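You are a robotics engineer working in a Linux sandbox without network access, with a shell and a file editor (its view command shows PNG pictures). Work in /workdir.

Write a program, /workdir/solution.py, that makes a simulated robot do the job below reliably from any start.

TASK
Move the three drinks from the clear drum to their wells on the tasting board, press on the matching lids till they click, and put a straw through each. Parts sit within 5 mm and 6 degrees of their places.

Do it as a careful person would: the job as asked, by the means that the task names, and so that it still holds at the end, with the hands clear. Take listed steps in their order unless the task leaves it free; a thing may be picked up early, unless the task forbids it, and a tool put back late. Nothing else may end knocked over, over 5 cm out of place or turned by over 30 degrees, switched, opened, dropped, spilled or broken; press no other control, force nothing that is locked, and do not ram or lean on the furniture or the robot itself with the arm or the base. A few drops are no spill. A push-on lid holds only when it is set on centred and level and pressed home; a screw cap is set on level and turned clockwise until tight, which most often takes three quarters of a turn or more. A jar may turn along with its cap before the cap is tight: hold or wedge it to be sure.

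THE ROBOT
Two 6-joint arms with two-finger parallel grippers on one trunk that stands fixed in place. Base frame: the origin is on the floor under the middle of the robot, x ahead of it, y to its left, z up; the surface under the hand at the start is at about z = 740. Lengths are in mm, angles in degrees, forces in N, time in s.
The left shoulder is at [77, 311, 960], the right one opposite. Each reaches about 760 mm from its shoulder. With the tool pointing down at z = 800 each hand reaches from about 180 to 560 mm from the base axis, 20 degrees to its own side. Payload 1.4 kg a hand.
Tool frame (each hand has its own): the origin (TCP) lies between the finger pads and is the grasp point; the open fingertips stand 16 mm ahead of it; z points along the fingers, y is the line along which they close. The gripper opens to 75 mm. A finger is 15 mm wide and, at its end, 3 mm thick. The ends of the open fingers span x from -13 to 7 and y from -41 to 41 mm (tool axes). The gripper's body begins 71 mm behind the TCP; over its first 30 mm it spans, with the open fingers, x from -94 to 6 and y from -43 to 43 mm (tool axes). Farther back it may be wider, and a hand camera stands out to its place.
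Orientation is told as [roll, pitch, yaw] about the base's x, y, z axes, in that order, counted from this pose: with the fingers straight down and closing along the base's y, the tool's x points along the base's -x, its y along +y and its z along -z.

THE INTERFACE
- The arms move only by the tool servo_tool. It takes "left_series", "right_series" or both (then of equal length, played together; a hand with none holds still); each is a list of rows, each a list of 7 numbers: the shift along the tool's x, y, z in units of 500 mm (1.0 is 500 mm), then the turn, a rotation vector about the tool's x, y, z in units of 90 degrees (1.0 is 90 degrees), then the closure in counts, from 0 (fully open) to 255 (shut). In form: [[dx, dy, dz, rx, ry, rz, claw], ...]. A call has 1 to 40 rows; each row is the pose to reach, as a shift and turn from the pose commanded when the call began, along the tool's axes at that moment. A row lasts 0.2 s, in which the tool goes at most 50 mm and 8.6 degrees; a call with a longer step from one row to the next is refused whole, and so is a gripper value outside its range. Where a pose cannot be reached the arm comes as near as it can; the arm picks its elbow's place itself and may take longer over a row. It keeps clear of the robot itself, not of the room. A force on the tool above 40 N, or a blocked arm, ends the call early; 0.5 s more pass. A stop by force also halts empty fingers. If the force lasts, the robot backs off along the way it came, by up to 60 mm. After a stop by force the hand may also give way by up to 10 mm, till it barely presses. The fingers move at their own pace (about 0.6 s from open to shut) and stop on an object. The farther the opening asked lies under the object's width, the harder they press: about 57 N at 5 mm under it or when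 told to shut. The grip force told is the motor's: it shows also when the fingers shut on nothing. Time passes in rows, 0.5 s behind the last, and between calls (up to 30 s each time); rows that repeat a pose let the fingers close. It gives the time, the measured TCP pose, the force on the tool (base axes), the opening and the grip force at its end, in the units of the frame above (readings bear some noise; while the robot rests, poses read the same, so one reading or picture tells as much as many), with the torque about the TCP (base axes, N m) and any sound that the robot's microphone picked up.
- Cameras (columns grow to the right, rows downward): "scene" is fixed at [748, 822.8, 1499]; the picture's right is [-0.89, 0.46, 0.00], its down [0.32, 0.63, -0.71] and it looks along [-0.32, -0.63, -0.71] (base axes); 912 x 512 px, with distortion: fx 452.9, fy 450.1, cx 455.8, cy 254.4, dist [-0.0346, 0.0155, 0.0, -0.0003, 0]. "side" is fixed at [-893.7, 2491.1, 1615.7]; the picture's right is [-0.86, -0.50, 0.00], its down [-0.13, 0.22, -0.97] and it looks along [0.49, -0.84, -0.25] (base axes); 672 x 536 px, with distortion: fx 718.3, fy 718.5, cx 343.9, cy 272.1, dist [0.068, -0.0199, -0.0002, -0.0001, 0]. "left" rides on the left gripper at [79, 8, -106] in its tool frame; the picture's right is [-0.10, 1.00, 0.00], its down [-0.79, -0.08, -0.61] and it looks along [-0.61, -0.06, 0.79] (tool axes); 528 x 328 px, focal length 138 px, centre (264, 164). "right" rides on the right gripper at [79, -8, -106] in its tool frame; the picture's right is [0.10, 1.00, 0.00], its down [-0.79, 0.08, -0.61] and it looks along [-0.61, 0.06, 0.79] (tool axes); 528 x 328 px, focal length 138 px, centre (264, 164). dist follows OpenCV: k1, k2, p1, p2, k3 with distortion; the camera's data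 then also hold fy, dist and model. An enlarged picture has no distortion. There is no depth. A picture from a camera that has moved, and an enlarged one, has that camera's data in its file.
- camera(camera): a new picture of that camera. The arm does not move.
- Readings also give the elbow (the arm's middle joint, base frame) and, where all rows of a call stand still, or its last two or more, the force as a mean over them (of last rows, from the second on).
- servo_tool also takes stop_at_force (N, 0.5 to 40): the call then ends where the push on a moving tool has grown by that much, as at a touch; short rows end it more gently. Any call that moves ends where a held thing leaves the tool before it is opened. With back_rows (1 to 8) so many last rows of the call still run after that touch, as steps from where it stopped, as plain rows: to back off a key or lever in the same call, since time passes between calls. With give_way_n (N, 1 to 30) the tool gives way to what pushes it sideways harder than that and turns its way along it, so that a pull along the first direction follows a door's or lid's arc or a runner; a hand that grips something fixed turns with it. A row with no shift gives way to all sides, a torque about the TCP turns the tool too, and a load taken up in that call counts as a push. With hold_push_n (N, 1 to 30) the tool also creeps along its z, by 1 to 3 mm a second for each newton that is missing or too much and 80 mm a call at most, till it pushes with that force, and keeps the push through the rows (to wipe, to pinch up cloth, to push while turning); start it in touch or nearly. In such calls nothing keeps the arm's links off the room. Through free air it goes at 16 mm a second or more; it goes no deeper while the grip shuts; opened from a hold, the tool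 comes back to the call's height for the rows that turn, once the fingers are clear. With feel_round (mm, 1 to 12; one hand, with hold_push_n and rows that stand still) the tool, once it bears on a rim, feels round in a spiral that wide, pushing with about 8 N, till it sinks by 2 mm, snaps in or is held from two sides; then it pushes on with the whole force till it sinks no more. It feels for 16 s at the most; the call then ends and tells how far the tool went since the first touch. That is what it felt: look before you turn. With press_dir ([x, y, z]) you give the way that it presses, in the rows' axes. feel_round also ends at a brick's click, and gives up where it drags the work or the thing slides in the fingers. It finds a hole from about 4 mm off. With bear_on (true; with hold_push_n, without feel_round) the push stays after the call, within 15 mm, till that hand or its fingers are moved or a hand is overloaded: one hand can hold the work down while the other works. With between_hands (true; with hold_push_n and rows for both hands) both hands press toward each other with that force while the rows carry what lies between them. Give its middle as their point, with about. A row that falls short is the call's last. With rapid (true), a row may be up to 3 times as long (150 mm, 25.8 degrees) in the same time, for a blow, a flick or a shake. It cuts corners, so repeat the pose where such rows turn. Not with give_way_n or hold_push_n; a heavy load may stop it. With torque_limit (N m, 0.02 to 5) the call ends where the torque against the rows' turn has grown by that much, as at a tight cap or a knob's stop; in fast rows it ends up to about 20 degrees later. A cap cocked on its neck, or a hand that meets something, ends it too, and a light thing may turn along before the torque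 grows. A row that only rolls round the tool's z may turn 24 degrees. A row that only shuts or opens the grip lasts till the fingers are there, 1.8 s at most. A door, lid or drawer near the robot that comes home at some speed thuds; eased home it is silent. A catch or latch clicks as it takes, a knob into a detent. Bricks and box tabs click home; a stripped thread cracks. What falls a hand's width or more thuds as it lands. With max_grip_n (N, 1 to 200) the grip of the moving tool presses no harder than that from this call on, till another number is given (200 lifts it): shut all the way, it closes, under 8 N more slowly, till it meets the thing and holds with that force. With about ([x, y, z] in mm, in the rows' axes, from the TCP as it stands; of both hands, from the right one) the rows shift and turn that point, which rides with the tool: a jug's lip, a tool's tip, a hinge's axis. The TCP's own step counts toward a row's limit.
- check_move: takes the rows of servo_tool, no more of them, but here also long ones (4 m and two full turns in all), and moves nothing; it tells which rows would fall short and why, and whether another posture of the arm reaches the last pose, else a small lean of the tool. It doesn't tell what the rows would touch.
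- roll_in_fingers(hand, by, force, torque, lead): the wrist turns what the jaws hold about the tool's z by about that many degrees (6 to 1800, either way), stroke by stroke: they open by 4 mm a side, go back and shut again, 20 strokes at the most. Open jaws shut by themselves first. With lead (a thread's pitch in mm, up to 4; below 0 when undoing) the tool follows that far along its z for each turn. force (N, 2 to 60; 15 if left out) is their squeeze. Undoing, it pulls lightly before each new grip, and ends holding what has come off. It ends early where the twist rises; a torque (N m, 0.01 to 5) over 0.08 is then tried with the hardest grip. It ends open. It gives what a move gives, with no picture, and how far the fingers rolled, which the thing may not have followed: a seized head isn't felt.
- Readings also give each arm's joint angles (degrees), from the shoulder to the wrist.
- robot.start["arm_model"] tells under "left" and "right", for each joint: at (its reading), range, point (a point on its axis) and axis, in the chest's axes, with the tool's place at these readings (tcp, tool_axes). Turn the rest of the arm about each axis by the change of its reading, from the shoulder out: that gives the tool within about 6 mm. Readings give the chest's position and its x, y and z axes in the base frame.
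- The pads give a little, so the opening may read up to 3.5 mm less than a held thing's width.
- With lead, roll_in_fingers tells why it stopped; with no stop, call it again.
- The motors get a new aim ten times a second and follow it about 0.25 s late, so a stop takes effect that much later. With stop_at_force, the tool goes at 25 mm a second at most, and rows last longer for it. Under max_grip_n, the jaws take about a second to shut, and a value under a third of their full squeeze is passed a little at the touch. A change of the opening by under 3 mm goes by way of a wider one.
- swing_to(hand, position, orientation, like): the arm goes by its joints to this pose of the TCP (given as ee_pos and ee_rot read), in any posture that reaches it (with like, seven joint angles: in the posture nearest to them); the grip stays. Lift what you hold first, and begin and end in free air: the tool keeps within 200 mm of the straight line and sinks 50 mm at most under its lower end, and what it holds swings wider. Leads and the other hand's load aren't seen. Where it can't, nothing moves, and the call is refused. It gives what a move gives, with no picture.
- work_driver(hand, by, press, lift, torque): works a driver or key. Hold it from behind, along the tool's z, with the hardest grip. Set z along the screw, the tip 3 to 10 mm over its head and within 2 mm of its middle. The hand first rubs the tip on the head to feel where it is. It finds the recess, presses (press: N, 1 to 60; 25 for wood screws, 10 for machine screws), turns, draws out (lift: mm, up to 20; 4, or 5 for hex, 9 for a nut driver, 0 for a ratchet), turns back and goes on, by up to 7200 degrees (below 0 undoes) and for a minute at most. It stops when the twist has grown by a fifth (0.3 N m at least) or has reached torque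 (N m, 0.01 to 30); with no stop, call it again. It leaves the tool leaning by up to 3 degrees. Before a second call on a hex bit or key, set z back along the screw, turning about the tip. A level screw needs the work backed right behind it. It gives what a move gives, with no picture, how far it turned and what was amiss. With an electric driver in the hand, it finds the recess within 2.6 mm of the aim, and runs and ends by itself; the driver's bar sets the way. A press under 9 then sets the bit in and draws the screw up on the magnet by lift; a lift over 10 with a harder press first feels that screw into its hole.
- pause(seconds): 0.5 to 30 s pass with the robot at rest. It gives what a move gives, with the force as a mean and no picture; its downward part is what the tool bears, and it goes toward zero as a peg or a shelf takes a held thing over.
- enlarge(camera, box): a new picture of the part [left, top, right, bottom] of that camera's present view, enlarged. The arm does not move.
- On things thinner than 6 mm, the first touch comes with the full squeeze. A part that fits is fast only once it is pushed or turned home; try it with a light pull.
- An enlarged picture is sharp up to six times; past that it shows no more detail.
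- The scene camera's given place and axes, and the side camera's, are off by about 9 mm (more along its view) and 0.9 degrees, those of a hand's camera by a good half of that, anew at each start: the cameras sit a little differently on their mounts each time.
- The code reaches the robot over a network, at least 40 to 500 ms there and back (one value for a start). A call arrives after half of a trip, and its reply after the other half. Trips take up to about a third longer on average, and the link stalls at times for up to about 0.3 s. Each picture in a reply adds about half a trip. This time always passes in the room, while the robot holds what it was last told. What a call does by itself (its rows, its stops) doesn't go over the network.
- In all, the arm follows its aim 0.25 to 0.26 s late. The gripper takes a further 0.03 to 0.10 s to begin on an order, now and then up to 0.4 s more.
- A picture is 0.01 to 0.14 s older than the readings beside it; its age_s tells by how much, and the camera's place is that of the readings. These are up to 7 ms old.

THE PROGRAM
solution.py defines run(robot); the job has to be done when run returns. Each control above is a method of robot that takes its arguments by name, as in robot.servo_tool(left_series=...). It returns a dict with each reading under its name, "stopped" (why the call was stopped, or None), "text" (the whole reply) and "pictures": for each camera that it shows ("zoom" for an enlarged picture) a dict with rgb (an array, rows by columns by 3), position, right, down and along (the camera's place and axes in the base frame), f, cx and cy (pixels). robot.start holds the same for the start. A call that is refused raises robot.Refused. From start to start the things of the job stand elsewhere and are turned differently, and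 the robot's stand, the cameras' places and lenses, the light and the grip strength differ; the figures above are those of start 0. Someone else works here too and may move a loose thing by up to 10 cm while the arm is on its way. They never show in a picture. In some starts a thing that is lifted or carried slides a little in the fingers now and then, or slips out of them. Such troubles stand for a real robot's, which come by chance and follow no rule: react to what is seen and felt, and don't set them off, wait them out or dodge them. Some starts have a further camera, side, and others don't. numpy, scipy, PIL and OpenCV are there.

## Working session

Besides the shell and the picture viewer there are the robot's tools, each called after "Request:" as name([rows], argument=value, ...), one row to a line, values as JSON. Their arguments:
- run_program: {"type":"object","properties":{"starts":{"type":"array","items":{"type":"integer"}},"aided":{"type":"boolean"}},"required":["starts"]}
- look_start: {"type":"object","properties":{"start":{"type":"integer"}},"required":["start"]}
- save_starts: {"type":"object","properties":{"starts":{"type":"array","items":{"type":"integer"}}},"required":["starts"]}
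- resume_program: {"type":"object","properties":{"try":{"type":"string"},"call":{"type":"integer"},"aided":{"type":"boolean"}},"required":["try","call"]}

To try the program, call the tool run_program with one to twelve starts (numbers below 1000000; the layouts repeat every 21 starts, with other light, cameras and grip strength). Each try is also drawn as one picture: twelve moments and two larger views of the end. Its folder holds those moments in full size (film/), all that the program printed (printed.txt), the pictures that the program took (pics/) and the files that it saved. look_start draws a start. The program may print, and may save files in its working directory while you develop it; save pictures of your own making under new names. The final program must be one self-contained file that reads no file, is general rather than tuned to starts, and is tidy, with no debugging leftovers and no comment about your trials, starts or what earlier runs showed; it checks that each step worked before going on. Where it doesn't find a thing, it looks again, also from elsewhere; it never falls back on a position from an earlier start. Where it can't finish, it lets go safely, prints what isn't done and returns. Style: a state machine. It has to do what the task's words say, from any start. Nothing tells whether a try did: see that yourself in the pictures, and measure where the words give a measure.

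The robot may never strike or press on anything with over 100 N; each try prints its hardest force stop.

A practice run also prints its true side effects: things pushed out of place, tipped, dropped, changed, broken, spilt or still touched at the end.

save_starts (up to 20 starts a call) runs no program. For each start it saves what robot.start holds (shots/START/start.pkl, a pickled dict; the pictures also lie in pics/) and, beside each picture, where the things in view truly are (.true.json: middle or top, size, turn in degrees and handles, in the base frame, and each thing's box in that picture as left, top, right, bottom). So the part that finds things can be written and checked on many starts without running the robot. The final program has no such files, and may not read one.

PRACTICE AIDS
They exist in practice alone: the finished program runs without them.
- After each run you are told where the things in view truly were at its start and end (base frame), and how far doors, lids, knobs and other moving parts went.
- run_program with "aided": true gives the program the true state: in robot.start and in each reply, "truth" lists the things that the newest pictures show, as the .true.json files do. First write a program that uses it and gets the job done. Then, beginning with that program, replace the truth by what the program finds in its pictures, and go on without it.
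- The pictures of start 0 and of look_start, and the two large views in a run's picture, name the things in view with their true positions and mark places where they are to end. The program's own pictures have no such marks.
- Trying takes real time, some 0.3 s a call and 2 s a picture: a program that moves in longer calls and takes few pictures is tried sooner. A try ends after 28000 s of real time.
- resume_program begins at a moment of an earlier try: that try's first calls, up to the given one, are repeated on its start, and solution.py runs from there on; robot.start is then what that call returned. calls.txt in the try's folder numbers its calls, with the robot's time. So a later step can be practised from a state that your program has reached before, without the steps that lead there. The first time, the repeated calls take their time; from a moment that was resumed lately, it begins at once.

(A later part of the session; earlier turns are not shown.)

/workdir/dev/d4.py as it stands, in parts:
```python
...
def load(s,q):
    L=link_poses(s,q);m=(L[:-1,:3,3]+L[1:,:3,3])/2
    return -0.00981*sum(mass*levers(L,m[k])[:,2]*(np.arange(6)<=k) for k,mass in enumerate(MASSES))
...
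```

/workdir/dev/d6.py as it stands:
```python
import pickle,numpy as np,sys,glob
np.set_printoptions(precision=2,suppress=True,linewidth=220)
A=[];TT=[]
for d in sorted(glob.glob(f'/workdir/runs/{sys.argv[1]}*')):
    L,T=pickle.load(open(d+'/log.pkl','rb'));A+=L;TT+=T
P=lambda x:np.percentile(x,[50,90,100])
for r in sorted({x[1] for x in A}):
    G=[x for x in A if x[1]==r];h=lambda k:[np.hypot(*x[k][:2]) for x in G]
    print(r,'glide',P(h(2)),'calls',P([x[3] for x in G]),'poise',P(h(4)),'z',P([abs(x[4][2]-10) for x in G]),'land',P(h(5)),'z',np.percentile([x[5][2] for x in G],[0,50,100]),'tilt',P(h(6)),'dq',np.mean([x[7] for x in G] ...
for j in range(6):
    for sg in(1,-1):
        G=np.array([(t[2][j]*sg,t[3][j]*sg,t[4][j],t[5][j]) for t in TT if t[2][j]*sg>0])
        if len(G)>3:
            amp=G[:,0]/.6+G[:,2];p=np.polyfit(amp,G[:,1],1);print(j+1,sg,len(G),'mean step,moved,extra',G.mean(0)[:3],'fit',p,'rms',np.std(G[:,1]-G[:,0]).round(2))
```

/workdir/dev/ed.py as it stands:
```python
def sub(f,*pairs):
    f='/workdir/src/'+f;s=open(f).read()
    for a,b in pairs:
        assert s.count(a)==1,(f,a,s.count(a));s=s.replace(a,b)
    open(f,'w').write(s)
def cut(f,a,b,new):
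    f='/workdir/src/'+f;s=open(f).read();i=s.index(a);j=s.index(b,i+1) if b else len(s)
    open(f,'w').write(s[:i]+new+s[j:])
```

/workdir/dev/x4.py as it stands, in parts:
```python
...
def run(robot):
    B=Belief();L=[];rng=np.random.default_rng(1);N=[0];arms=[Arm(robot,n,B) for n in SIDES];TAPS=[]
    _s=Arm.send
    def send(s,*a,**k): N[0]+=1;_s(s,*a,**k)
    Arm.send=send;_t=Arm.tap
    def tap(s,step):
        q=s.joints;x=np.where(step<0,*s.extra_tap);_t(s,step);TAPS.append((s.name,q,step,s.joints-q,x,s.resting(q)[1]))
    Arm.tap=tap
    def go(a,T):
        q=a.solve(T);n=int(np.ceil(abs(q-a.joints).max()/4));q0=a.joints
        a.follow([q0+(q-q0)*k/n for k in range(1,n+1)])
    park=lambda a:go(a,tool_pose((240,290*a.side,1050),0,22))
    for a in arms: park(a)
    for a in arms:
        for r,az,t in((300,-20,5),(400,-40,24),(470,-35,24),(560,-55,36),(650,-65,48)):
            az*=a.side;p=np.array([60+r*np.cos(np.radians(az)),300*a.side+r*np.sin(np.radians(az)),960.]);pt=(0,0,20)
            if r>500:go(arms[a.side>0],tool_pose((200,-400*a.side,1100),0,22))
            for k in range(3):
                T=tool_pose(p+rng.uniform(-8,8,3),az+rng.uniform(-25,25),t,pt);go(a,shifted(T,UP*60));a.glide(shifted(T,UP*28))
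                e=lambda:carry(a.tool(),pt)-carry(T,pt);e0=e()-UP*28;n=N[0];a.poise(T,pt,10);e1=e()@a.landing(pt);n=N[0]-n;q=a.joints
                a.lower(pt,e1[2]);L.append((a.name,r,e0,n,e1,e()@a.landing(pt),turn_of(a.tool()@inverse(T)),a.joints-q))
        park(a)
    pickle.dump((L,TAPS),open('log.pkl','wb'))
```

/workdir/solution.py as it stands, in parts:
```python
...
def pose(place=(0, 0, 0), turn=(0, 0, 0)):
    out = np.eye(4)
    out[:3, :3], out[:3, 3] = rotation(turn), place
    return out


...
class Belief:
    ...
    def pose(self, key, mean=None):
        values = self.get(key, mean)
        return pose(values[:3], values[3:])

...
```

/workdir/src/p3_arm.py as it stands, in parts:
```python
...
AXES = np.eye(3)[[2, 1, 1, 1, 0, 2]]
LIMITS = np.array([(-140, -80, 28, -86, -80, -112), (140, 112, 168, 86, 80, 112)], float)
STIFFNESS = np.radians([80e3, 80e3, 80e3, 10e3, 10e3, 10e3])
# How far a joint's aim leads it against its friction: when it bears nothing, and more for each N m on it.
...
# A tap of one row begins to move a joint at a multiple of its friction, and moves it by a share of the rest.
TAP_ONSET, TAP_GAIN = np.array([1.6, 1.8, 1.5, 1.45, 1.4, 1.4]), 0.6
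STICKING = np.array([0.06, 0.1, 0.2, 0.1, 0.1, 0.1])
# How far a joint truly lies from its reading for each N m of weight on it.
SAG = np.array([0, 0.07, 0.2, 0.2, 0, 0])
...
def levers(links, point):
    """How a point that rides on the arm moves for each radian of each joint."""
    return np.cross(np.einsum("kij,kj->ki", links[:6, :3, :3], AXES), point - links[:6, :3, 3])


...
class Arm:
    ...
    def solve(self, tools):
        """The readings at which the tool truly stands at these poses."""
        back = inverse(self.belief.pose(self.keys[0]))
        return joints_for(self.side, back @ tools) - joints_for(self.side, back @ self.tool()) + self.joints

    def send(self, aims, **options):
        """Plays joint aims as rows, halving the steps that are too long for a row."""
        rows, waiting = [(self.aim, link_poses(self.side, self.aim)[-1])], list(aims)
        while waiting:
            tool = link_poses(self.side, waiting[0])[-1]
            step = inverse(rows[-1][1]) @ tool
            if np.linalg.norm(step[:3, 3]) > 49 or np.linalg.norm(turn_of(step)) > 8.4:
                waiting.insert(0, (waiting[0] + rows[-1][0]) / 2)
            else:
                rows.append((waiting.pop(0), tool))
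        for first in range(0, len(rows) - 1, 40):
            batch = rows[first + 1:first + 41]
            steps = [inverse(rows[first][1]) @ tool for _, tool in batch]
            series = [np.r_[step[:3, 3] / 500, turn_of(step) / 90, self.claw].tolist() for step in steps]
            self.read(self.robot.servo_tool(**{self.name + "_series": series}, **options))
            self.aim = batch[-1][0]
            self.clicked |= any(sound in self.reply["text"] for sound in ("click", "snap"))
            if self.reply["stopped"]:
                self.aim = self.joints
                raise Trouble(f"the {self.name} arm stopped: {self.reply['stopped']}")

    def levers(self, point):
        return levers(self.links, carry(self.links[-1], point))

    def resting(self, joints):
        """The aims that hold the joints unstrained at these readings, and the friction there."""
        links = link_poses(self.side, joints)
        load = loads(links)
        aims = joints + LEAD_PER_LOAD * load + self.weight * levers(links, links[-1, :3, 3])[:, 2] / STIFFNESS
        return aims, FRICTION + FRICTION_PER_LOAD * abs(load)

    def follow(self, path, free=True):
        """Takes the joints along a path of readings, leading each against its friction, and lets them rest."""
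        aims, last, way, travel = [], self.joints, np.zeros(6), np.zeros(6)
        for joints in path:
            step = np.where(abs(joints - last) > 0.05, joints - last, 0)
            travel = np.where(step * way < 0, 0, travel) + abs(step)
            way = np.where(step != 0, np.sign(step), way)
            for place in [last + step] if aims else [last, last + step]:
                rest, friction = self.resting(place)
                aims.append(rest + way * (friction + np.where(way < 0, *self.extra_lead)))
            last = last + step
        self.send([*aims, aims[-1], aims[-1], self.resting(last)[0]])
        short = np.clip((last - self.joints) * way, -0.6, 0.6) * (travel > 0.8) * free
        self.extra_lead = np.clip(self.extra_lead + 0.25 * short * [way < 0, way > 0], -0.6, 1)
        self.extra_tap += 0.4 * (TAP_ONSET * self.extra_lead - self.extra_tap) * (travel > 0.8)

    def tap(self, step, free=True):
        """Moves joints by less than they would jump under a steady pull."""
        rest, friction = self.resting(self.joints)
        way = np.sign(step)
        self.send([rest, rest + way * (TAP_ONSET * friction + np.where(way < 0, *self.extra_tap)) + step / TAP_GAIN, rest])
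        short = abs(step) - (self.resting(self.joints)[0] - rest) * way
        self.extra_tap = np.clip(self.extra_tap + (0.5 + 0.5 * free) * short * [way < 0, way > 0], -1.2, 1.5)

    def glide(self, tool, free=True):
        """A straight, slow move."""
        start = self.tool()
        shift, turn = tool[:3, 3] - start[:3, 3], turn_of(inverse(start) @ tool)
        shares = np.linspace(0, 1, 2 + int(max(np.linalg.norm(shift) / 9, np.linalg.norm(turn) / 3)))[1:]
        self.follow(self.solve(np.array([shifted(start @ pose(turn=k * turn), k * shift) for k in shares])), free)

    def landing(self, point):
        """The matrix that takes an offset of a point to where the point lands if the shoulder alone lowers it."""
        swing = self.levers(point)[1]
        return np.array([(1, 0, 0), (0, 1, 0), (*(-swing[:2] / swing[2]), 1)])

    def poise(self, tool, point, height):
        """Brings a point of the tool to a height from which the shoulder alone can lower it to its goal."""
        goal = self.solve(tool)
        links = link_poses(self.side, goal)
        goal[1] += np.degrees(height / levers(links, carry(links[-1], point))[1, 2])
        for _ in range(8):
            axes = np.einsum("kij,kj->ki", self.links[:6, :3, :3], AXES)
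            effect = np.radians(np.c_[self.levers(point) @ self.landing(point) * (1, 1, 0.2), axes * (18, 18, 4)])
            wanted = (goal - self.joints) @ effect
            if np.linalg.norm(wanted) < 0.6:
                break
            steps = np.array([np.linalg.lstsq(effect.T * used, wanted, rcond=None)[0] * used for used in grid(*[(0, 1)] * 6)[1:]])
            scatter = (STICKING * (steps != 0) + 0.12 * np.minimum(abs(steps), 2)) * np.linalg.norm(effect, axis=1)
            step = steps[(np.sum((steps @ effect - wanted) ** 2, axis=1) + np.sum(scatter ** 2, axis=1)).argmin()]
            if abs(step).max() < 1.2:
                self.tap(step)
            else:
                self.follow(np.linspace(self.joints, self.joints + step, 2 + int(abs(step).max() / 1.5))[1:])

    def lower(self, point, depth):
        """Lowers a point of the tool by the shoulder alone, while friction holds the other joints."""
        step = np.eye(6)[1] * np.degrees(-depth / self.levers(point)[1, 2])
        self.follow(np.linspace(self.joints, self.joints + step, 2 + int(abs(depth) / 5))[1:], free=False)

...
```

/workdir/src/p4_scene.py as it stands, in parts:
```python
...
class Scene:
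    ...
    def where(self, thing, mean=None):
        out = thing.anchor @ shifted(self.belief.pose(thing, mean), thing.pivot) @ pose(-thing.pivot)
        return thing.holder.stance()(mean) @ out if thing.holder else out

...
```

```bash
cd /workdir && cut -c1-420 runs/018_start4/printed.txt
```

```text
CHK [ 27.99   6.16 103.22  72.27  -0.6   27.28] {'text': 'every row is in reach', 'truth': [{'name': 'tasting board', 'centre': [456.0, 164.0, 755.0], 'size': [270.0, 100.0, 30.0], 'yaw': -109.0, 'tilt': 0, 'foot_top_z': [740.0, 770.0]}, {'name': 'cola taster cup', 'centre': [428.0, 497.0, 797.0], 'size': [58.0, 60.0, 86.0], 'yaw': 122.0, 'tilt': 0, 'foot_top_z': [754.0, 840.0]}, {'name': 'black steel straw', 'centre
CHK [ 27.99   6.16 103.22  86.5   -0.6   27.28] {'text': 'every row is in reach', 'truth': [{'name': 'tasting board', 'centre': [456.0, 164.0, 755.0], 'size': [270.0, 100.0, 30.0], 'yaw': -109.0, 'tilt': 0, 'foot_top_z': [740.0, 770.0]}, {'name': 'cola taster cup', 'centre': [428.0, 497.0, 797.0], 'size': [58.0, 60.0, 86.0], 'yaw': 122.0, 'tilt': 0, 'foot_top_z': [754.0, 840.0]}, {'name': 'black steel straw', 'centre
CHK [ 27.99   6.16 103.22  87.5   -0.6   27.28] {'text': 'every row is in reach', 'truth': [{'name': 'tasting board', 'centre': [456.0, 164.0, 755.0], 'size': [270.0, 100.0, 30.0], 'yaw': -109.0, 'tilt': 0, 'foot_top_z': [740.0, 770.0]}, {'name': 'cola taster cup', 'centre': [428.0, 497.0, 797.0], 'size': [58.0, 60.0, 86.0], 'yaw': 122.0, 'tilt': 0, 'foot_top_z': [754.0, 840.0]}, {'name': 'black steel straw', 'centre
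CHK [ 27.99   6.16 103.22  95.    -0.6   27.28] {'text': 'left hand would fall short: row 1 (row 1: joint 4 at its end (1 is at the shoulder); short by 34.0 mm and 8.0 degrees; no clear posture reaches the last pose from here; it does with the tool turned by [10.0, -11.0, -2.0] degrees about the base axes)', 'left hand would fall short': 'row 1 (row 1: joint 4 at its end (1 is at the shoulder); short by 34.0 mm and 8
CHK [ 27.99   6.16 103.22  72.27  85.    27.28] {'text': 'every row is in reach', 'truth': [{'name': 'tasting board', 'centre': [456.0, 164.0, 755.0], 'size': [270.0, 100.0, 30.0], 'yaw': -109.0, 'tilt': 0, 'foot_top_z': [740.0, 770.0]}, {'name': 'cola taster cup', 'centre': [428.0, 497.0, 797.0], 'size': [58.0, 60.0, 86.0], 'yaw': 122.0, 'tilt': 0, 'foot_top_z': [754.0, 840.0]}, {'name': 'black steel straw', 'centre
CHK [ 27.99   6.16 103.22  72.27  89.    27.28] {'text': 'every row is in reach', 'truth': [{'name': 'tasting board', 'centre': [456.0, 164.0, 755.0], 'size': [270.0, 100.0, 30.0], 'yaw': -109.0, 'tilt': 0, 'foot_top_z': [740.0, 770.0]}, {'name': 'cola taster cup', 'centre': [428.0, 497.0, 797.0], 'size': [58.0, 60.0, 86.0], 'yaw': 122.0, 'tilt': 0, 'foot_top_z': [754.0, 840.0]}, {'name': 'black steel straw', 'centre
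CHK [  27.99    6.16  103.22   72.27   -0.6  -116.  ] {'text': 'every row is in reach', 'truth': [{'name': 'tasting board', 'centre': [456.0, 164.0, 755.0], 'size': [270.0, 100.0, 30.0], 'yaw': -109.0, 'tilt': 0, 'foot_top_z': [740.0, 770.0]}, {'name': 'cola taster cup', 'centre': [428.0, 497.0, 797.0], 'size': [58.0, 60.0, 86.0], 'yaw': 122.0, 'tilt': 0, 'foot_top_z': [754.0, 840.0]}, {'name': 'black steel straw', '
CHK [  27.99    6.16  103.22   72.27   -0.6  -120.  ] {'text': 'every row is in reach', 'truth': [{'name': 'tasting board', 'centre': [456.0, 164.0, 755.0], 'size': [270.0, 100.0, 30.0], 'yaw': -109.0, 'tilt': 0, 'foot_top_z': [740.0, 770.0]}, {'name': 'cola taster cup', 'centre': [428.0, 497.0, 797.0], 'size': [58.0, 60.0, 86.0], 'yaw': 122.0, 'tilt': 0, 'foot_top_z': [754.0, 840.0]}, {'name': 'black steel straw', '
home [ 0. 30. 60. 40.  0.  0.] [-0.1  -0.64  0.22 -0.03  0.18  0.11] ["left joints allow a turn about the tool's z of: [120.0, -120.0]"]
CHK [ 0 35 36 50  0  0] {'text': 'every row is in reach', 'truth': [{'name': 'tasting board', 'centre': [456.0, 164.0, 755.0], 'size': [270.0, 100.0, 30.0], 'yaw': -109.0, 'tilt': 0, 'foot_top_z': [740.0, 770.0]}, {'name': 'cola taster cup', 'centre': [428.0, 497.0, 797.0], 'size': [58.0, 60.0, 86.0], 'yaw': 122.0, 'tilt': 0, 'foot_top_z': [754.0, 840.0]}, {'name': 'black steel straw', 'centre': [530.0, -85.0, 816.0]
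36 [ 0. 35. 36. 50.  0.  0.] [-0.02  0.07  0.44  0.16  0.16 -0.11] ["left joints allow a turn about the tool's z of: [120.0, -120.0]"]
home [ 0. 30. 60. 40.  0.  0.] [-0.09 -0.49  0.89 -0.31 -0.1   0.09] ["left joints allow a turn about the tool's z of: [120.0, -120.0]"]
CHK [ 0 35 30 50  0  0] {'text': 'every row is in reach', 'truth': [{'name': 'tasting board', 'centre': [456.0, 164.0, 755.0], 'size': [270.0, 100.0, 30.0], 'yaw': -109.0, 'tilt': 0, 'foot_top_z': [740.0, 770.0]}, {'name': 'cola taster cup', 'centre': [428.0, 497.0, 797.0], 'size': [58.0, 60.0, 86.0], 'yaw': 122.0, 'tilt': 0, 'foot_top_z': [754.0, 840.0]}, {'name': 'black steel straw', 'centre': [530.0, -85.0, 816.0]
30 [ 0. 35. 30. 50.  0.  0.] [-0.09 -0.18 -0.8  -0.22  0.04 -0.22] ["left joints allow a turn about the tool's z of: [120.0, -120.0]"]
home [ 0. 30. 60. 40.  0.  0.] [-0.1  -0.14  0.44 -0.03 -0.02  0.12] ["left joints allow a turn about the tool's z of: [120.0, -120.0]"]
CHK [ 0 35 27 50  0  0] {'text': 'every row is in reach', 'truth': [{'name': 'tasting board', 'centre': [456.0, 164.0, 755.0], 'size': [270.0, 100.0, 30.0], 'yaw': -109.0, 'tilt': 0, 'foot_top_z': [740.0, 770.0]}, {'name': 'cola taster cup', 'centre': [428.0, 497.0, 797.0], 'size': [58.0, 60.0, 86.0], 'yaw': 122.0, 'tilt': 0, 'foot_top_z': [754.0, 840.0]}, {'name': 'black steel straw', 'centre': [530.0, -85.0, 816.0]
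27 [ 0. 35. 27. 50.  0.  0.] [-0.09  0.47  0.84  0.17 -0.02 -0.2 ] ["left joints allow a turn about the tool's z of: [120.0, -120.0]"]
home [ 0. 30. 60. 40.  0.  0.] [-0.02 -0.04  0.03  0.06 -0.02  0.21] ["left joints allow a turn about the tool's z of: [120.0, -120.0]"]
CHK [ 0 35 24 50  0  0] {'text': 'every row is in reach', 'truth': [{'name': 'tasting board', 'centre': [456.0, 164.0, 755.0], 'size': [270.0, 100.0, 30.0], 'yaw': -109.0, 'tilt': 0, 'foot_top_z': [740.0, 770.0]}, {'name': 'cola taster cup', 'centre': [428.0, 497.0, 797.0], 'size': [58.0, 60.0, 86.0], 'yaw': 122.0, 'tilt': 0, 'foot_top_z': [754.0, 840.0]}, {'name': 'black steel straw', 'centre': [530.0, -85.0, 816.0]
24 [ 0. 35. 24. 50.  0.  0.] [ 0.01  1.74 -0.54  2.04  0.03 -0.19] ["left joints allow a turn about the tool's z of: [120.0, -120.0]"]
home [ 0. 30. 60. 40.  0.  0.] [-0.02 -0.22  0.31 -0.14 -0.02  0.3 ] ["left joints allow a turn about the tool's z of: [120.0, -120.0]"]
CHK [ 0 35 21 50  0  0] {'text': 'every row is in reach', 'truth': [{'name': 'tasting board', 'centre': [456.0, 164.0, 755.0], 'size': [270.0, 100.0, 30.0], 'yaw': -109.0, 'tilt': 0, 'foot_top_z': [740.0, 770.0]}, {'name': 'cola taster cup', 'centre': [428.0, 497.0, 797.0], 'size': [58.0, 60.0, 86.0], 'yaw': 122.0, 'tilt': 0, 'foot_top_z': [754.0, 840.0]}, {'name': 'black steel straw', 'centre': [530.0, -85.0, 816.0]
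21 [ 0. 35. 21. 50.  0.  0.] [-0.01  4.46 -7.06  4.26  0.01 -0.21] ["left joints allow a turn about the tool's z of: [110.0, -110.0]"]
home [ 0. 30. 60. 40.  0.  0.] [ 0.08 -0.12  0.41 -0.04  0.01  0.33] ["left joints allow a turn about the tool's z of: [120.0, -120.0]"]
CHK [ 0 35 18 50  0  0] {'text': 'every row is in reach', 'truth': [{'name': 'tasting board', 'centre': [456.0, 164.0, 755.0], 'size': [270.0, 100.0, 30.0], 'yaw': -109.0, 'tilt': 0, 'foot_top_z': [740.0, 770.0]}, {'name': 'cola taster cup', 'centre': [428.0, 497.0, 797.0], 'size': [58.0, 60.0, 86.0], 'yaw': 122.0, 'tilt': 0, 'foot_top_z': [754.0, 840.0]}, {'name': 'black steel straw', 'centre': [530.0, -85.0, 816.0]
18 [ 0. 35. 18. 50.  0.  0.] [ 0.02  3.46 -4.36  3.86  0.09 -0.28] ["left joints allow a turn about the tool's z of: [110.0, -110.0]"]
home [ 0. 30. 60. 40.  0.  0.] [ 0.08  0.13 -0.03  0.04 -0.01  0.26] ["left joints allow a turn about the tool's z of: [120.0, -120.0]"]
CHK [ 0 35 15 50  0  0] {'text': 'every row is in reach', 'truth': [{'name': 'tasting board', 'centre': [456.0, 164.0, 755.0], 'size': [270.0, 100.0, 30.0], 'yaw': -109.0, 'tilt': 0, 'foot_top_z': [740.0, 770.0]}, {'name': 'cola taster cup', 'centre': [428.0, 497.0, 797.0], 'size': [58.0, 60.0, 86.0], 'yaw': 122.0, 'tilt': 0, 'foot_top_z': [754.0, 840.0]}, {'name': 'black steel straw', 'centre': [530.0, -85.0, 816.0]
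15 [ 0. 35. 15. 50.  0.  0.] [ 0.    0.54  2.06  0.34  0.07 -0.29] ["left joints allow a turn about the tool's z of: [110.0, -110.0]"]
home [ 0. 30. 60. 40.  0.  0.] [-0.1  -0.03  0.31 -0.04 -0.23  0.2 ] ["left joints allow a turn about the tool's z of: [120.0, -120.0]"]
(211, 248, 900) 0
CHK [-14.93 -12.76 134.34  58.42  -0.   -14.93] {'text': 'every row is in reach', 'truth': [{'name': 'tasting board', 'centre': [456.0, 164.0, 755.0], 'size': [270.0, 100.0, 30.0], 'yaw': -109.0, 'tilt': 0, 'foot_top_z': [740.0, 770.0]}, {'name': 'cola taster cup', 'centre': [428.0, 497.0, 797.0], 'size': [58.0, 60.0, 86.0], 'yaw': 122.0, 'tilt': 0, 'foot_top_z': [754.0, 840.0]}, {'name': 'black steel straw', 'centre
(211, 248, 900) 70
CHK [ -3.67 -21.63 140.35  61.28  -0.   -73.67] {'text': 'every row is in reach', 'truth': [{'name': 'tasting board', 'centre': [456.0, 164.0, 755.0], 'size': [270.0, 100.0, 30.0], 'yaw': -109.0, 'tilt': 0, 'foot_top_z': [740.0, 770.0]}, {'name': 'cola taster cup', 'centre': [428.0, 497.0, 797.0], 'size': [58.0, 60.0, 86.0], 'yaw': 122.0, 'tilt': 0, 'foot_top_z': [754.0, 840.0]}, {'name': 'black steel straw', 'centre
(180, 260, 930) 70
CHK [  0.57 -31.19 138.48  72.71  -0.   -69.43] {'text': 'every row is in reach', 'truth': [{'name': 'tasting board', 'centre': [456.0, 164.0, 755.0], 'size': [270.0, 100.0, 30.0], 'yaw': -109.0, 'tilt': 0, 'foot_top_z': [740.0, 770.0]}, {'name': 'cola taster cup', 'centre': [428.0, 497.0, 797.0], 'size': [58.0, 60.0, 86.0], 'yaw': 122.0, 'tilt': 0, 'foot_top_z': [754.0, 840.0]}, {'name': 'black steel straw', 'centre
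(200, 260, 930) 0
CHK [-12.26 -17.77 130.91  66.86  -0.   -12.26] {'text': 'every row is in reach', 'truth': [{'name': 'tasting board', 'centre': [456.0, 164.0, 755.0], 'size': [270.0, 100.0, 30.0], 'yaw': -109.0, 'tilt': 0, 'foot_top_z': [740.0, 770.0]}, {'name': 'cola taster cup', 'centre': [428.0, 497.0, 797.0], 'size': [58.0, 60.0, 86.0], 'yaw': 122.0, 'tilt': 0, 'foot_top_z': [754.0, 840.0]}, {'name': 'black steel straw', 'centre
(160, 260, 930) 0
CHK [-15.52 -27.44 136.66  70.78  -0.   -15.52] {'text': 'every row is in reach', 'truth': [{'name': 'tasting board', 'centre': [456.0, 164.0, 755.0], 'size': [270.0, 100.0, 30.0], 'yaw': -109.0, 'tilt': 0, 'foot_top_z': [740.0, 770.0]}, {'name': 'cola taster cup', 'centre': [428.0, 497.0, 797.0], 'size': [58.0, 60.0, 86.0], 'yaw': 122.0, 'tilt': 0, 'foot_top_z': [754.0, 840.0]}, {'name': 'black steel straw', 'centre
(330, -60, 950) -40
CHK [-52.72  43.95  49.7   76.59  -2.19 -12.54] {'text': 'every row is in reach', 'truth': [{'name': 'tasting board', 'centre': [456.0, 164.0, 755.0], 'size': [270.0, 100.0, 30.0], 'yaw': -109.0, 'tilt': 0, 'foot_top_z': [740.0, 770.0]}, {'name': 'cola taster cup', 'centre': [428.0, 497.0, 797.0], 'size': [58.0, 60.0, 86.0], 'yaw': 122.0, 'tilt': 0, 'foot_top_z': [754.0, 840.0]}, {'name': 'black steel straw', 'centre
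(350, -130, 950) -40
CHK [-55.57  64.89  13.76  91.71  -2.67 -15.35] {'text': 'every row is in reach', 'truth': [{'name': 'tasting board', 'centre': [456.0, 164.0, 755.0], 'size': [270.0, 100.0, 30.0], 'yaw': -109.0, 'tilt': 0, 'foot_top_z': [740.0, 770.0]}, {'name': 'cola taster cup', 'centre': [428.0, 497.0, 797.0], 'size': [58.0, 60.0, 86.0], 'yaw': 122.0, 'tilt': 0, 'foot_top_z': [754.0, 840.0]}, {'name': 'black steel straw', 'centre
(350, -180, 950) -40
CHK [-58.4   66.62  13.76  90.12  -3.14 -18.13] {'text': 'left hand would fall short: row 1 (row 1: the arm would meet the other arm; short by 9.0 mm and 1.0 degrees; no clear posture reaches the last pose from here; it does with the tool turned by [-11.0, 9.0, -3.0] degrees about the base axes)', 'left hand would fall short': 'row 1 (row 1: the arm would meet the other arm; short by 9.0 mm and 1.0 degrees; no clear 
```

```bash
cd /workdir/dev && python3 - <<'E'
from ed import *
sub('p3_arm.py',('''LIMITS = np.array([(-140, -80, 28, -86, -80, -112), (140, 112, 168, 86, 80, 112)], float)
''','''# The joints' ranges for planning, and for the aims: an aim beyond its range would shift the commanded pose.
LIMITS = np.array([(-135, -80, 28, -84, -80, -112), (135, 110, 166, 84, 80, 112)], float)
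AIM_LIMITS = np.array([(-146, -86, 22, -86.7, -86, -116), (146, 116, 173, 86.7, 86, 116)])
'''),('list(aims)','list(np.clip(aims, *AIM_LIMITS))'))
E
sed -i 's/,960.\]);pt/,925.]);pt/' x4.py; cd ..; cat src/p[1-3]*.py dev/x4.py > solution.py
```

```text
(no output)
```

Request:
run_program(starts=[4,2], aided=true)

```text
start 4: the program ran to its end; ended at 657 s after 338 calls; force stops 0; side effects: none; picture: runs/019_start4/film.png
truly, at the start (base frame, mm): tasting board middle [456.0, 164.0, 755.0], turned -109.0 degrees; cola taster cup middle [428.0, 497.0, 797.0], turned 122.0 degrees; black steel straw middle [530.0, -85.0, 816.0], turned -90.0 degrees; orange taster cup middle [538.0, 431.0, 797.0], turned 57.0 degrees; black steel straw middle [530.0, -130.0, 816.0], turned -90.0 degrees; lime taster cup middle [623.0, 238.0, 783.0], turned -94.0 degrees; black steel straw middle [530.0, -175.0, 816.0], turned -90.0 degrees; red taster lid middle [474.0, -214.0, 750.0], turned -92.0 degrees; orange taster lid middle [381.0, -231.0, 750.0], turned 38.0 degrees; green taster lid middle [435.0, -116.0, 750.0], turned -88.0 degrees
truly, at the end (base frame, mm): tasting board middle [456.0, 164.0, 755.0], turned -109.0 degrees; cola taster cup middle [428.0, 497.0, 797.0], turned 122.0 degrees; black steel straw middle [530.0, -85.0, 816.0], turned -90.0 degrees; orange taster cup middle [538.0, 431.0, 797.0], turned 57.0 degrees; black steel straw middle [530.0, -130.0, 816.0], turned -90.0 degrees; lime taster cup middle [623.0, 238.0, 783.0], turned -94.0 degrees; black steel straw middle [530.0, -175.0, 816.0], turned -90.0 degrees; red taster lid middle [474.0, -214.0, 750.0], turned -92.0 degrees; orange taster lid middle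 [381.0, -231.0, 750.0], turned 38.0 degrees; green taster lid middle [435.0, -116.0, 750.0], turned -88.0 degrees

start 2: the program crashed; ended at 644 s after 321 calls; force stops 1, the hardest at 40 N; side effects: none; picture: runs/019_start2/film.png
truly, at the start (base frame, mm): tasting board middle [542.0, 135.0, 755.0], turned 104.0 degrees; cola taster cup middle [475.0, 428.0, 797.0], turned 50.0 degrees; black steel straw middle [530.0, -85.0, 816.0], turned -90.0 degrees; orange taster cup middle [394.0, 291.0, 783.0], turned -65.0 degrees; black steel straw middle [530.0, -130.0, 816.0], turned -90.0 degrees; lime taster cup middle [345.0, 414.0, 783.0], turned 47.0 degrees; black steel straw middle [530.0, -175.0, 816.0], turned -90.0 degrees; red taster lid middle [419.0, -86.0, 750.0], turned -109.0 degrees; orange taster lid middle [388.0, 57.0, 750.0], turned 138.0 degrees; green taster lid middle [530.0, -258.0, 750.0], turned 140.0 degrees
truly, at the end (base frame, mm): tasting board middle [542.0, 135.0, 755.0], turned 104.0 degrees; cola taster cup middle [475.0, 428.0, 797.0], turned 50.0 degrees; black steel straw middle [530.0, -85.0, 816.0], turned -90.0 degrees; orange taster cup middle [394.0, 291.0, 783.0], turned -65.0 degrees; black steel straw middle [530.0, -130.0, 816.0], turned -90.0 degrees; lime taster cup middle [345.0, 414.0, 783.0], turned 47.0 degrees; black steel straw middle [530.0, -175.0, 816.0], turned -90.0 degrees; red taster lid middle [419.0, -86.0, 750.0], turned -109.0 degrees; orange taster lid middle [388.0, 57.0, 750.0], turned 138.0 degrees; green taster lid middle [530.0, -258.0, 750.0], turned 140.0 degrees
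Traceback (most recent call last):
  File "solution.py", line 656, in run
    e=lambda:carry(a.tool(),pt)-carry(T,pt);e0=e()-UP*28;n=N[0];a.poise(T,pt,10);e1=e()@a.landing(pt);n=N[0]-n;q=a.joints
                                                                ~~~~~~~^^^^^^^^^
  File "solution.py", line 618, in poise
    self.follow(np.linspace(self.joints, self.joints + step, 2 + int(abs(step).max() / 1.5))[1:])
    ~~~~~~~~~~~^^^^^^^^^^^^^^^^^^^^^^^^^^^^^^^^^^^^^^^^^^^^^^^^^^^^^^^^^^^^^^^^^^^^^^^^^^^^^^^^^^
  File "solution.py", line 576, in follow
    self.send([*aims, aims[-1], aims[-1], self.resting(last)[0]])
    ~~~~~~~~~^^^^^^^^^^^^^^^^^^^^^^^^^^^^^^^^^^^^^^^^^^^^^^^^^^^^
  File "solution.py", line 640, in send
    def send(s,*a,**k): N[0]+=1;_s(s,*a,**k)
                                ~~^^^^^^^^^^
  File "solution.py", line 553, in send
    raise Trouble(f"the {self.name} arm stopped: {self.reply['stopped']}")
<run_path>.Trouble: the right arm stopped: stopped in row 3 (right hand): the force on the tool passed its limit at 40 N (the readings are from after the stop); the commanded pose is now the measured one
```

```bash
cd /workdir && python3 dev/d6.py 019
```

```text
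Traceback (most recent call last):
  File "/workdir/dev/d6.py", line 5, in <module>
    L,T=pickle.load(open(d+'/log.pkl','rb'));A+=L;TT+=T
                    ~~~~^^^^^^^^^^^^^^^^^^^
FileNotFoundError: [Errno 2] No such file or directory: '/workdir/runs/019_start2/log.pkl'
```

```bash
cd /workdir && python3 dev/d6.py 019_start4; cat > /tmp/t.py <<'E'
import pickle,numpy as np
np.set_printoptions(precision=2,suppress=True,linewidth=200,floatmode='fixed',sign=' ')
L,T=pickle.load(open('/workdir/runs/019_start4/log.pkl','rb'))
for t in T[30:62]:print(t[1][1:3].round(),t[2][:5],t[3][:5],(t[4]*(t[2]!=0))[:5])
E
python3 /tmp/t.py
```

```text
300 glide [0.67 1.5  1.81] calls [8. 8. 8.] poise [1.13 1.51 1.54] z [2.47 3.5  4.02] land [0.15 0.41 0.44] z [-1.05 -0.75  0.61] tilt [5.11 5.35 5.56] dq [ 0.17 -0.01]
400 glide [0.85 1.12 1.13] calls [8. 8. 8.] poise [1.37 1.53 1.62] z [1.05 1.28 1.3 ] land [0.91 1.19 1.33] z [0.07 0.94 2.1 ] tilt [3.46 3.69 3.73] dq [ 0.11 -0.09]
470 glide [0.95 1.29 1.42] calls [8. 8. 8.] poise [1.52 1.65 1.7 ] z [1.06 2.73 3.76] land [1.14 1.32 1.36] z [-0.82 -0.31  2.05] tilt [3.02 3.44 3.64] dq [ 0.07 -0.07]
560 glide [1.73 1.99 2.05] calls [8. 8. 8.] poise [2.12 2.58 2.71] z [1.26 2.21 2.56] land [2.15 3.42 4.28] z [-2.55  2.91  4.04] tilt [2.09 2.42 2.5 ] dq [-0.05 -0.06]
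650 glide [ 4.54 19.95 23.43] calls [8. 8. 8.] poise [ 3.33 19.82 31.01] z [  4.8  62.5 111.4] land [ 1.95 23.82 32.76] z [-16.03   3.91  23.01] tilt [1.82 5.14 7.32] dq [-0.86  0.36]
2 1 38 mean step,moved,extra [ 0.33  0.54 -0.17] fit [0.82 0.23] rms 0.44
2 -1 46 mean step,moved,extra [ 0.32  0.6  -0.55] fit [0.37 0.6 ] rms 0.5
4 1 24 mean step,moved,extra [ 0.27  0.32 -0.13] fit [0.82 0.07] rms 0.3
4 -1 36 mean step,moved,extra [ 0.43  0.4  -0.16] fit [-0.06  0.43] rms 0.49
5 1 6 mean step,moved,extra [0.31 0.21 0.53] fit [ 0.27 -0.07] rms 0.09
5 -1 4 mean step,moved,extra [0.28 0.23 0.21] fit [ 0.48 -0.09] rms 0.07
6 1 83 mean step,moved,extra [0.37 0.36 0.04] fit [0.4 0.1] rms 0.15
6 -1 73 mean step,moved,extra [0.48 0.43 0.21] fit [0.38 0.05] rms 0.15
[ 15.00  92.00] [ 0.00 -0.17  0.00 -0.20  0.00] [ 0.01 -0.25 -0.00 -0.19  0.03] [ 0.00 -0.47 -0.00  0.17  0.00]
[ 15.00  92.00] [ 0.00  0.00  0.00  0.00  0.00] [ 0.01  0.01 -0.08  0.02  0.06] [ 0.00  0.00 -0.00  0.00  0.00]
[ 15.00  92.00] [ 0.00  0.13  0.00  0.00  0.00] [ 0.16  0.37 -0.01 -0.01  0.02] [ 0.00  0.07 -0.00  0.00  0.00]
[ 15.00  92.00] [ 0.00 -0.23  0.00  0.00  0.00] [-0.18 -0.02  0.03 -0.01 -0.12] [ 0.00 -0.55 -0.00  0.00  0.00]
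[ 18.00  88.00] [ 0.00 -0.20  0.00 -0.22  0.00] [ 0.07 -0.44 -0.03 -0.04  0.01] [ 0.00 -0.49 -0.00  0.16  0.00]
[ 18.00  88.00] [ 0.00  0.00  0.00  0.00  0.00] [ 0.00 -0.01  0.01 -0.02  0.02] [ 0.00  0.00 -0.00  0.00  0.00]
[ 18.00  88.00] [ 0.00  0.00  0.00  0.00  0.00] [-0.01  0.01 -0.01  0.03 -0.03] [ 0.00  0.00 -0.00  0.00  0.00]
[ 18.00  88.00] [ 0.00  0.00  0.00  0.00  0.00] [-0.02 -0.08  0.08 -0.08  0.02] [ 0.00  0.00 -0.00  0.00  0.00]
[ 18.00  88.00] [ 0.00  0.00  0.00  0.00  0.00] [-0.07  0.01 -0.03  0.02 -0.01] [ 0.00  0.00 -0.00  0.00  0.00]
[ 18.00  88.00] [ 0.00  0.00  0.00  0.00 -0.20] [-0.04 -0.01 -0.07 -0.02 -0.11] [ 0.00  0.00 -0.00  0.00  0.05]
[ 33.00  65.00] [ 0.00 -0.32  0.00 -0.22  0.00] [-0.01 -0.60 -0.01 -0.38  0.02] [ 0.00 -0.48 -0.00  0.24  0.00]
[ 33.00  65.00] [ 0.00  0.27  0.00  0.18  0.00] [-0.01  0.72 -0.08  0.31 -0.04] [ 0.00  0.26 -0.00  0.07  0.00]
[ 34.00  65.00] [ 0.00 -0.41  0.00  0.00  0.00] [ 0.08 -0.34  0.02 -0.13  0.06] [ 0.00 -0.76 -0.00 -0.00  0.00]
[ 33.00  65.00] [ 0.00  0.00  0.00  0.00  0.00] [-0.06  0.02  0.00  0.10 -0.04] [ 0.00 -0.00 -0.00 -0.00  0.00]
[ 33.00  65.00] [ 0.00  0.00  0.00  0.00  0.00] [-0.01  0.00 -0.01  0.00 -0.00] [ 0.00 -0.00 -0.00 -0.00  0.00]
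[ 33.00  65.00] [ 0.00  0.00  0.00  0.00  0.00] [-0.00 -0.00 -0.02  0.02  0.00] [ 0.00 -0.00 -0.00 -0.00  0.00]
[ 33.00  65.00] [ 0.00  0.00  0.00  0.00  0.00] [ 0.00  0.02 -0.05  0.03  0.06] [ 0.00 -0.00 -0.00 -0.00  0.00]
[ 31.00  69.00] [ 0.00 -0.21  0.00  0.00  0.00] [ 0.12 -0.46  0.08 -0.13  0.06] [ 0.00 -0.64 -0.00  0.00  0.00]
[ 30.00  69.00] [ 0.00  0.21  0.00  0.00  0.00] [-0.01  0.29 -0.01 -0.03 -0.06] [ 0.00  0.13 -0.00  0.00  0.00]
[ 31.00  69.00] [ 0.00  0.00  0.00  0.00  0.00] [-0.08 -0.00  0.01 -0.01 -0.03] [ 0.00  0.00 -0.00  0.00  0.00]
[ 31.00  69.00] [ 0.00  0.00  0.00  0.00  0.00] [-0.00  0.01 -0.03  0.02  0.02] [ 0.00  0.00 -0.00  0.00  0.00]
[ 31.00  69.00] [ 0.00  0.00  0.00  0.00  0.00] [ 0.00  0.01 -0.02  0.02  0.06] [ 0.00  0.00 -0.00  0.00  0.00]
[ 31.00  69.00] [ 0.00  0.00  0.00  0.00  0.00] [-0.00  0.01 -0.03  0.01 -0.00] [ 0.00  0.00 -0.00  0.00  0.00]
[ 33.00  66.00] [ 0.00 -0.20  0.00  0.00  0.00] [ 0.10 -0.30 -0.04  0.04  0.00] [ 0.00 -0.64  0.00  0.00  0.00]
[ 32.00  66.00] [ 0.00  0.14  0.00  0.00  0.00] [-0.04  0.43 -0.03  0.03 -0.03] [ 0.00  0.16  0.00  0.00  0.00]
[ 33.00  66.00] [ 0.00 -0.29  0.00  0.00  0.00] [ 0.03 -0.41  0.03 -0.07  0.03] [ 0.00 -0.74  0.00  0.00  0.00]
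[ 33.00  66.00] [ 0.00  0.00  0.00  0.00  0.00] [-0.06  0.01 -0.12  0.07 -0.04] [ 0.00 -0.00  0.00  0.00  0.00]
[ 33.00  66.00] [ 0.00  0.16  0.00  0.00  0.00] [-0.03  0.44  0.07 -0.07  0.03] [ 0.00 -0.14  0.00  0.00  0.00]
[ 33.00  66.00] [ 0.00 -0.31  0.00  0.00  0.00] [-0.01 -0.40  0.00 -0.01 -0.01] [ 0.00 -0.86  0.00  0.00  0.00]
[ 33.00  66.00] [ 0.00  0.00  0.00  0.00  0.00] [ 0.02  0.02 -0.02  0.03 -0.02] [ 0.00 -0.00  0.00  0.00  0.00]
[ 43.00  53.00] [ 0.00  0.24  0.00  0.34 -0.32] [-0.00  0.48 -0.18  0.28 -0.19] [ 0.00  0.10  0.00  0.02  0.16]
[ 43.00  53.00] [ 0.00  0.00  0.00  0.00  0.00] [ 0.01  0.02 -0.03  0.00  0.07] [ 0.00 -0.00  0.00  0.00  0.00]
```

```bash
cd /workdir/dev && python3 - <<'E'
from ed import *
cut('p3_arm.py','''        for _ in range(8):
            axes =''','    def lower(','''        for count in range(9):
            step, effect = goal - self.joints, np.radians(self.levers(point)) @ self.landing(point)
            miss, fine = step @ effect, np.zeros(6)
            lean = np.hypot(step[1:4].sum() - miss[2] / effect[1, 2], step[4])
            if np.linalg.norm(miss) > 6 or lean > 1.3 + 0.3 * count:
                self.follow(np.linspace(self.joints, goal, 2 + int(abs(step).max() / 1.5))[1:])
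                continue
            if abs(miss[2]) > 2.5:
                fine[1] = miss[2] / effect[1, 2]
            elif np.linalg.norm(miss[:2]) > 0.55:
                across = 0 if abs(miss @ effect[0]) > 2.2 * np.linalg.norm(effect[0]) else 4
                fine[[3, across]] = np.linalg.solve(effect[[3, across], :2].T, miss[:2])
                fine *= abs(fine) * np.linalg.norm(effect[:, :2], axis=1) > 0.3
            if not fine.any():
                break
            self.tap(fine)

''')
cut('p3_arm.py','    def tap(','    def glide(','''    def tap(self, step):
        """Moves joints by less than they would jump under a steady pull."""
        before, way = self.joints, np.sign(step)
        rest, friction = self.resting(before)
        self.send([rest, rest + way * (TAP_ONSET * friction + np.where(way < 0, *self.extra_tap)) + step / TAP_GAIN, rest])
        short = abs(step) - (self.joints - before) * way
        self.extra_tap = np.clip(self.extra_tap + short * [way < 0, way > 0], -1.5, 1.5)

''')
sub('p3_arm.py',('np.array([1.6, 1.8, 1.5, 1.45, 1.4, 1.4]), 0.6\nSTICKING = np.array([0.06, 0.1, 0.2, 0.1, 0.1, 0.1])\n','1.5, 0.6\n'),
('''        self.extra_tap += 0.4 * (TAP_ONSET * self.extra_lead - self.extra_tap) * (travel > 0.8)
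''','''        self.extra_tap *= np.where(travel > 3, 0.8, 1)
'''))
E
sed -i 's/(650,-65,48)/(620,-65,48)/' x4.py; cd ..; cat src/p[1-3]*.py dev/x4.py > solution.py
```

```text
(no output)
```

Request:
run_program(starts=[4,2], aided=true)

```text
start 4: the program ran to its end; ended at 396 s after 173 calls; force stops 0; side effects: none; picture: runs/020_start4/film.png
truly, at the start (base frame, mm): tasting board middle [456.0, 164.0, 755.0], turned -109.0 degrees; cola taster cup middle [428.0, 497.0, 797.0], turned 122.0 degrees; black steel straw middle [530.0, -85.0, 816.0], turned -90.0 degrees; orange taster cup middle [538.0, 431.0, 797.0], turned 57.0 degrees; black steel straw middle [530.0, -130.0, 816.0], turned -90.0 degrees; lime taster cup middle [623.0, 238.0, 783.0], turned -94.0 degrees; black steel straw middle [530.0, -175.0, 816.0], turned -90.0 degrees; red taster lid middle [474.0, -214.0, 750.0], turned -92.0 degrees; orange taster lid middle [381.0, -231.0, 750.0], turned 38.0 degrees; green taster lid middle [435.0, -116.0, 750.0], turned -88.0 degrees
truly, at the end (base frame, mm): tasting board middle [456.0, 164.0, 755.0], turned -109.0 degrees; cola taster cup middle [428.0, 497.0, 797.0], turned 122.0 degrees; black steel straw middle [530.0, -85.0, 816.0], turned -90.0 degrees; orange taster cup middle [538.0, 431.0, 797.0], turned 57.0 degrees; black steel straw middle [530.0, -130.0, 816.0], turned -90.0 degrees; lime taster cup middle [623.0, 238.0, 783.0], turned -94.0 degrees; black steel straw middle [530.0, -175.0, 816.0], turned -90.0 degrees; red taster lid middle [474.0, -214.0, 750.0], turned -92.0 degrees; orange taster lid middle [381.0, -231.0, 750.0], turned 38.0 degrees; green taster lid middle [435.0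, -116.0, 750.0], turned -88.0 degrees

start 2: the program ran to its end; ended at 398 s after 173 calls; force stops 0; side effects: none; picture: runs/020_start2/film.png
truly, at the start (base frame, mm): tasting board middle [542.0, 135.0, 755.0], turned 104.0 degrees; cola taster cup middle [475.0, 428.0, 797.0], turned 50.0 degrees; black steel straw middle [530.0, -85.0, 816.0], turned -90.0 degrees; orange taster cup middle [394.0, 291.0, 783.0], turned -65.0 degrees; black steel straw middle [530.0, -130.0, 816.0], turned -90.0 degrees; lime taster cup middle [345.0, 414.0, 783.0], turned 47.0 degrees; black steel straw middle [530.0, -175.0, 816.0], turned -90.0 degrees; red taster lid middle [419.0, -86.0, 750.0], turned -109.0 degrees; orange taster lid middle [388.0, 57.0, 750.0], turned 138.0 degrees; green taster lid middle [530.0, -258.0, 750.0], turned 140.0 degrees
truly, at the end (base frame, mm): tasting board middle [542.0, 135.0, 755.0], turned 104.0 degrees; cola taster cup middle [475.0, 428.0, 797.0], turned 50.0 degrees; black steel straw middle [530.0, -85.0, 816.0], turned -90.0 degrees; orange taster cup middle [394.0, 291.0, 783.0], turned -65.0 degrees; black steel straw middle [530.0, -130.0, 816.0], turned -90.0 degrees; lime taster cup middle [345.0, 414.0, 783.0], turned 47.0 degrees; black steel straw middle [530.0, -175.0, 816.0], turned -90.0 degrees; red taster lid middle [419.0, -86.0, 750.0], turned -109.0 degrees; orange taster lid middle [388.0, 57.0, 750.0], turned 138.0 degrees; green taster lid middle [530.0, -258.0, 750.0], turned 140.0 degrees
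```

```bash
cd /workdir && python3 dev/d6.py 020
```

```text
300 glide [0.88 1.49 2.38] calls [2.  3.9 4. ] poise [0.39 0.6  0.66] z [0.29 0.81 1.6 ] land [0.47 0.87 1.12] z [-1.06 -0.19  1.3 ] tilt [0.26 0.48 0.6 ] dq [ 0.1  -0.06]
400 glide [0.8  1.14 3.2 ] calls [1.5 3.9 5. ] poise [0.53 0.7  0.72] z [0.5  0.92 1.34] land [0.38 1.11 1.16] z [-0.83  0.97  1.95] tilt [0.24 0.6  0.66] dq [ 0.06 -0.04]
470 glide [1.26 1.61 2.9 ] calls [2.5 4.  4. ] poise [0.37 0.69 0.85] z [0.44 1.   1.22] land [0.46 0.91 1.12] z [-2.9   0.02  2.2 ] tilt [0.36 0.62 0.68] dq [ 0.06 -0.05]
560 glide [1.19 1.7  2.43] calls [2.5 5.9 6. ] poise [0.42 0.67 0.78] z [0.49 1.08 1.97] land [0.57 1.05 1.14] z [-5.1   0.01  3.27] tilt [0.31 0.57 0.61] dq [ 0.07 -0.05]
620 glide [1.21 2.17 2.4 ] calls [2.5 5.9 7. ] poise [0.63 0.81 0.89] z [0.44 0.99 2.26] land [0.38 1.09 1.71] z [-4.45 -0.66  2.24] tilt [0.35 0.61 0.89] dq [ 0.03 -0.05]
4 1 37 mean step,moved,extra [ 0.21  0.27 -0.08] fit [0.3  0.19] rms 0.14
4 -1 28 mean step,moved,extra [ 0.17  0.23 -0.04] fit [0.61 0.08] rms 0.21
5 1 24 mean step,moved,extra [0.23 0.2  0.05] fit [0.28 0.07] rms 0.09
5 -1 44 mean step,moved,extra [0.25 0.22 0.11] fit [0.37 0.02] rms 0.09
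```

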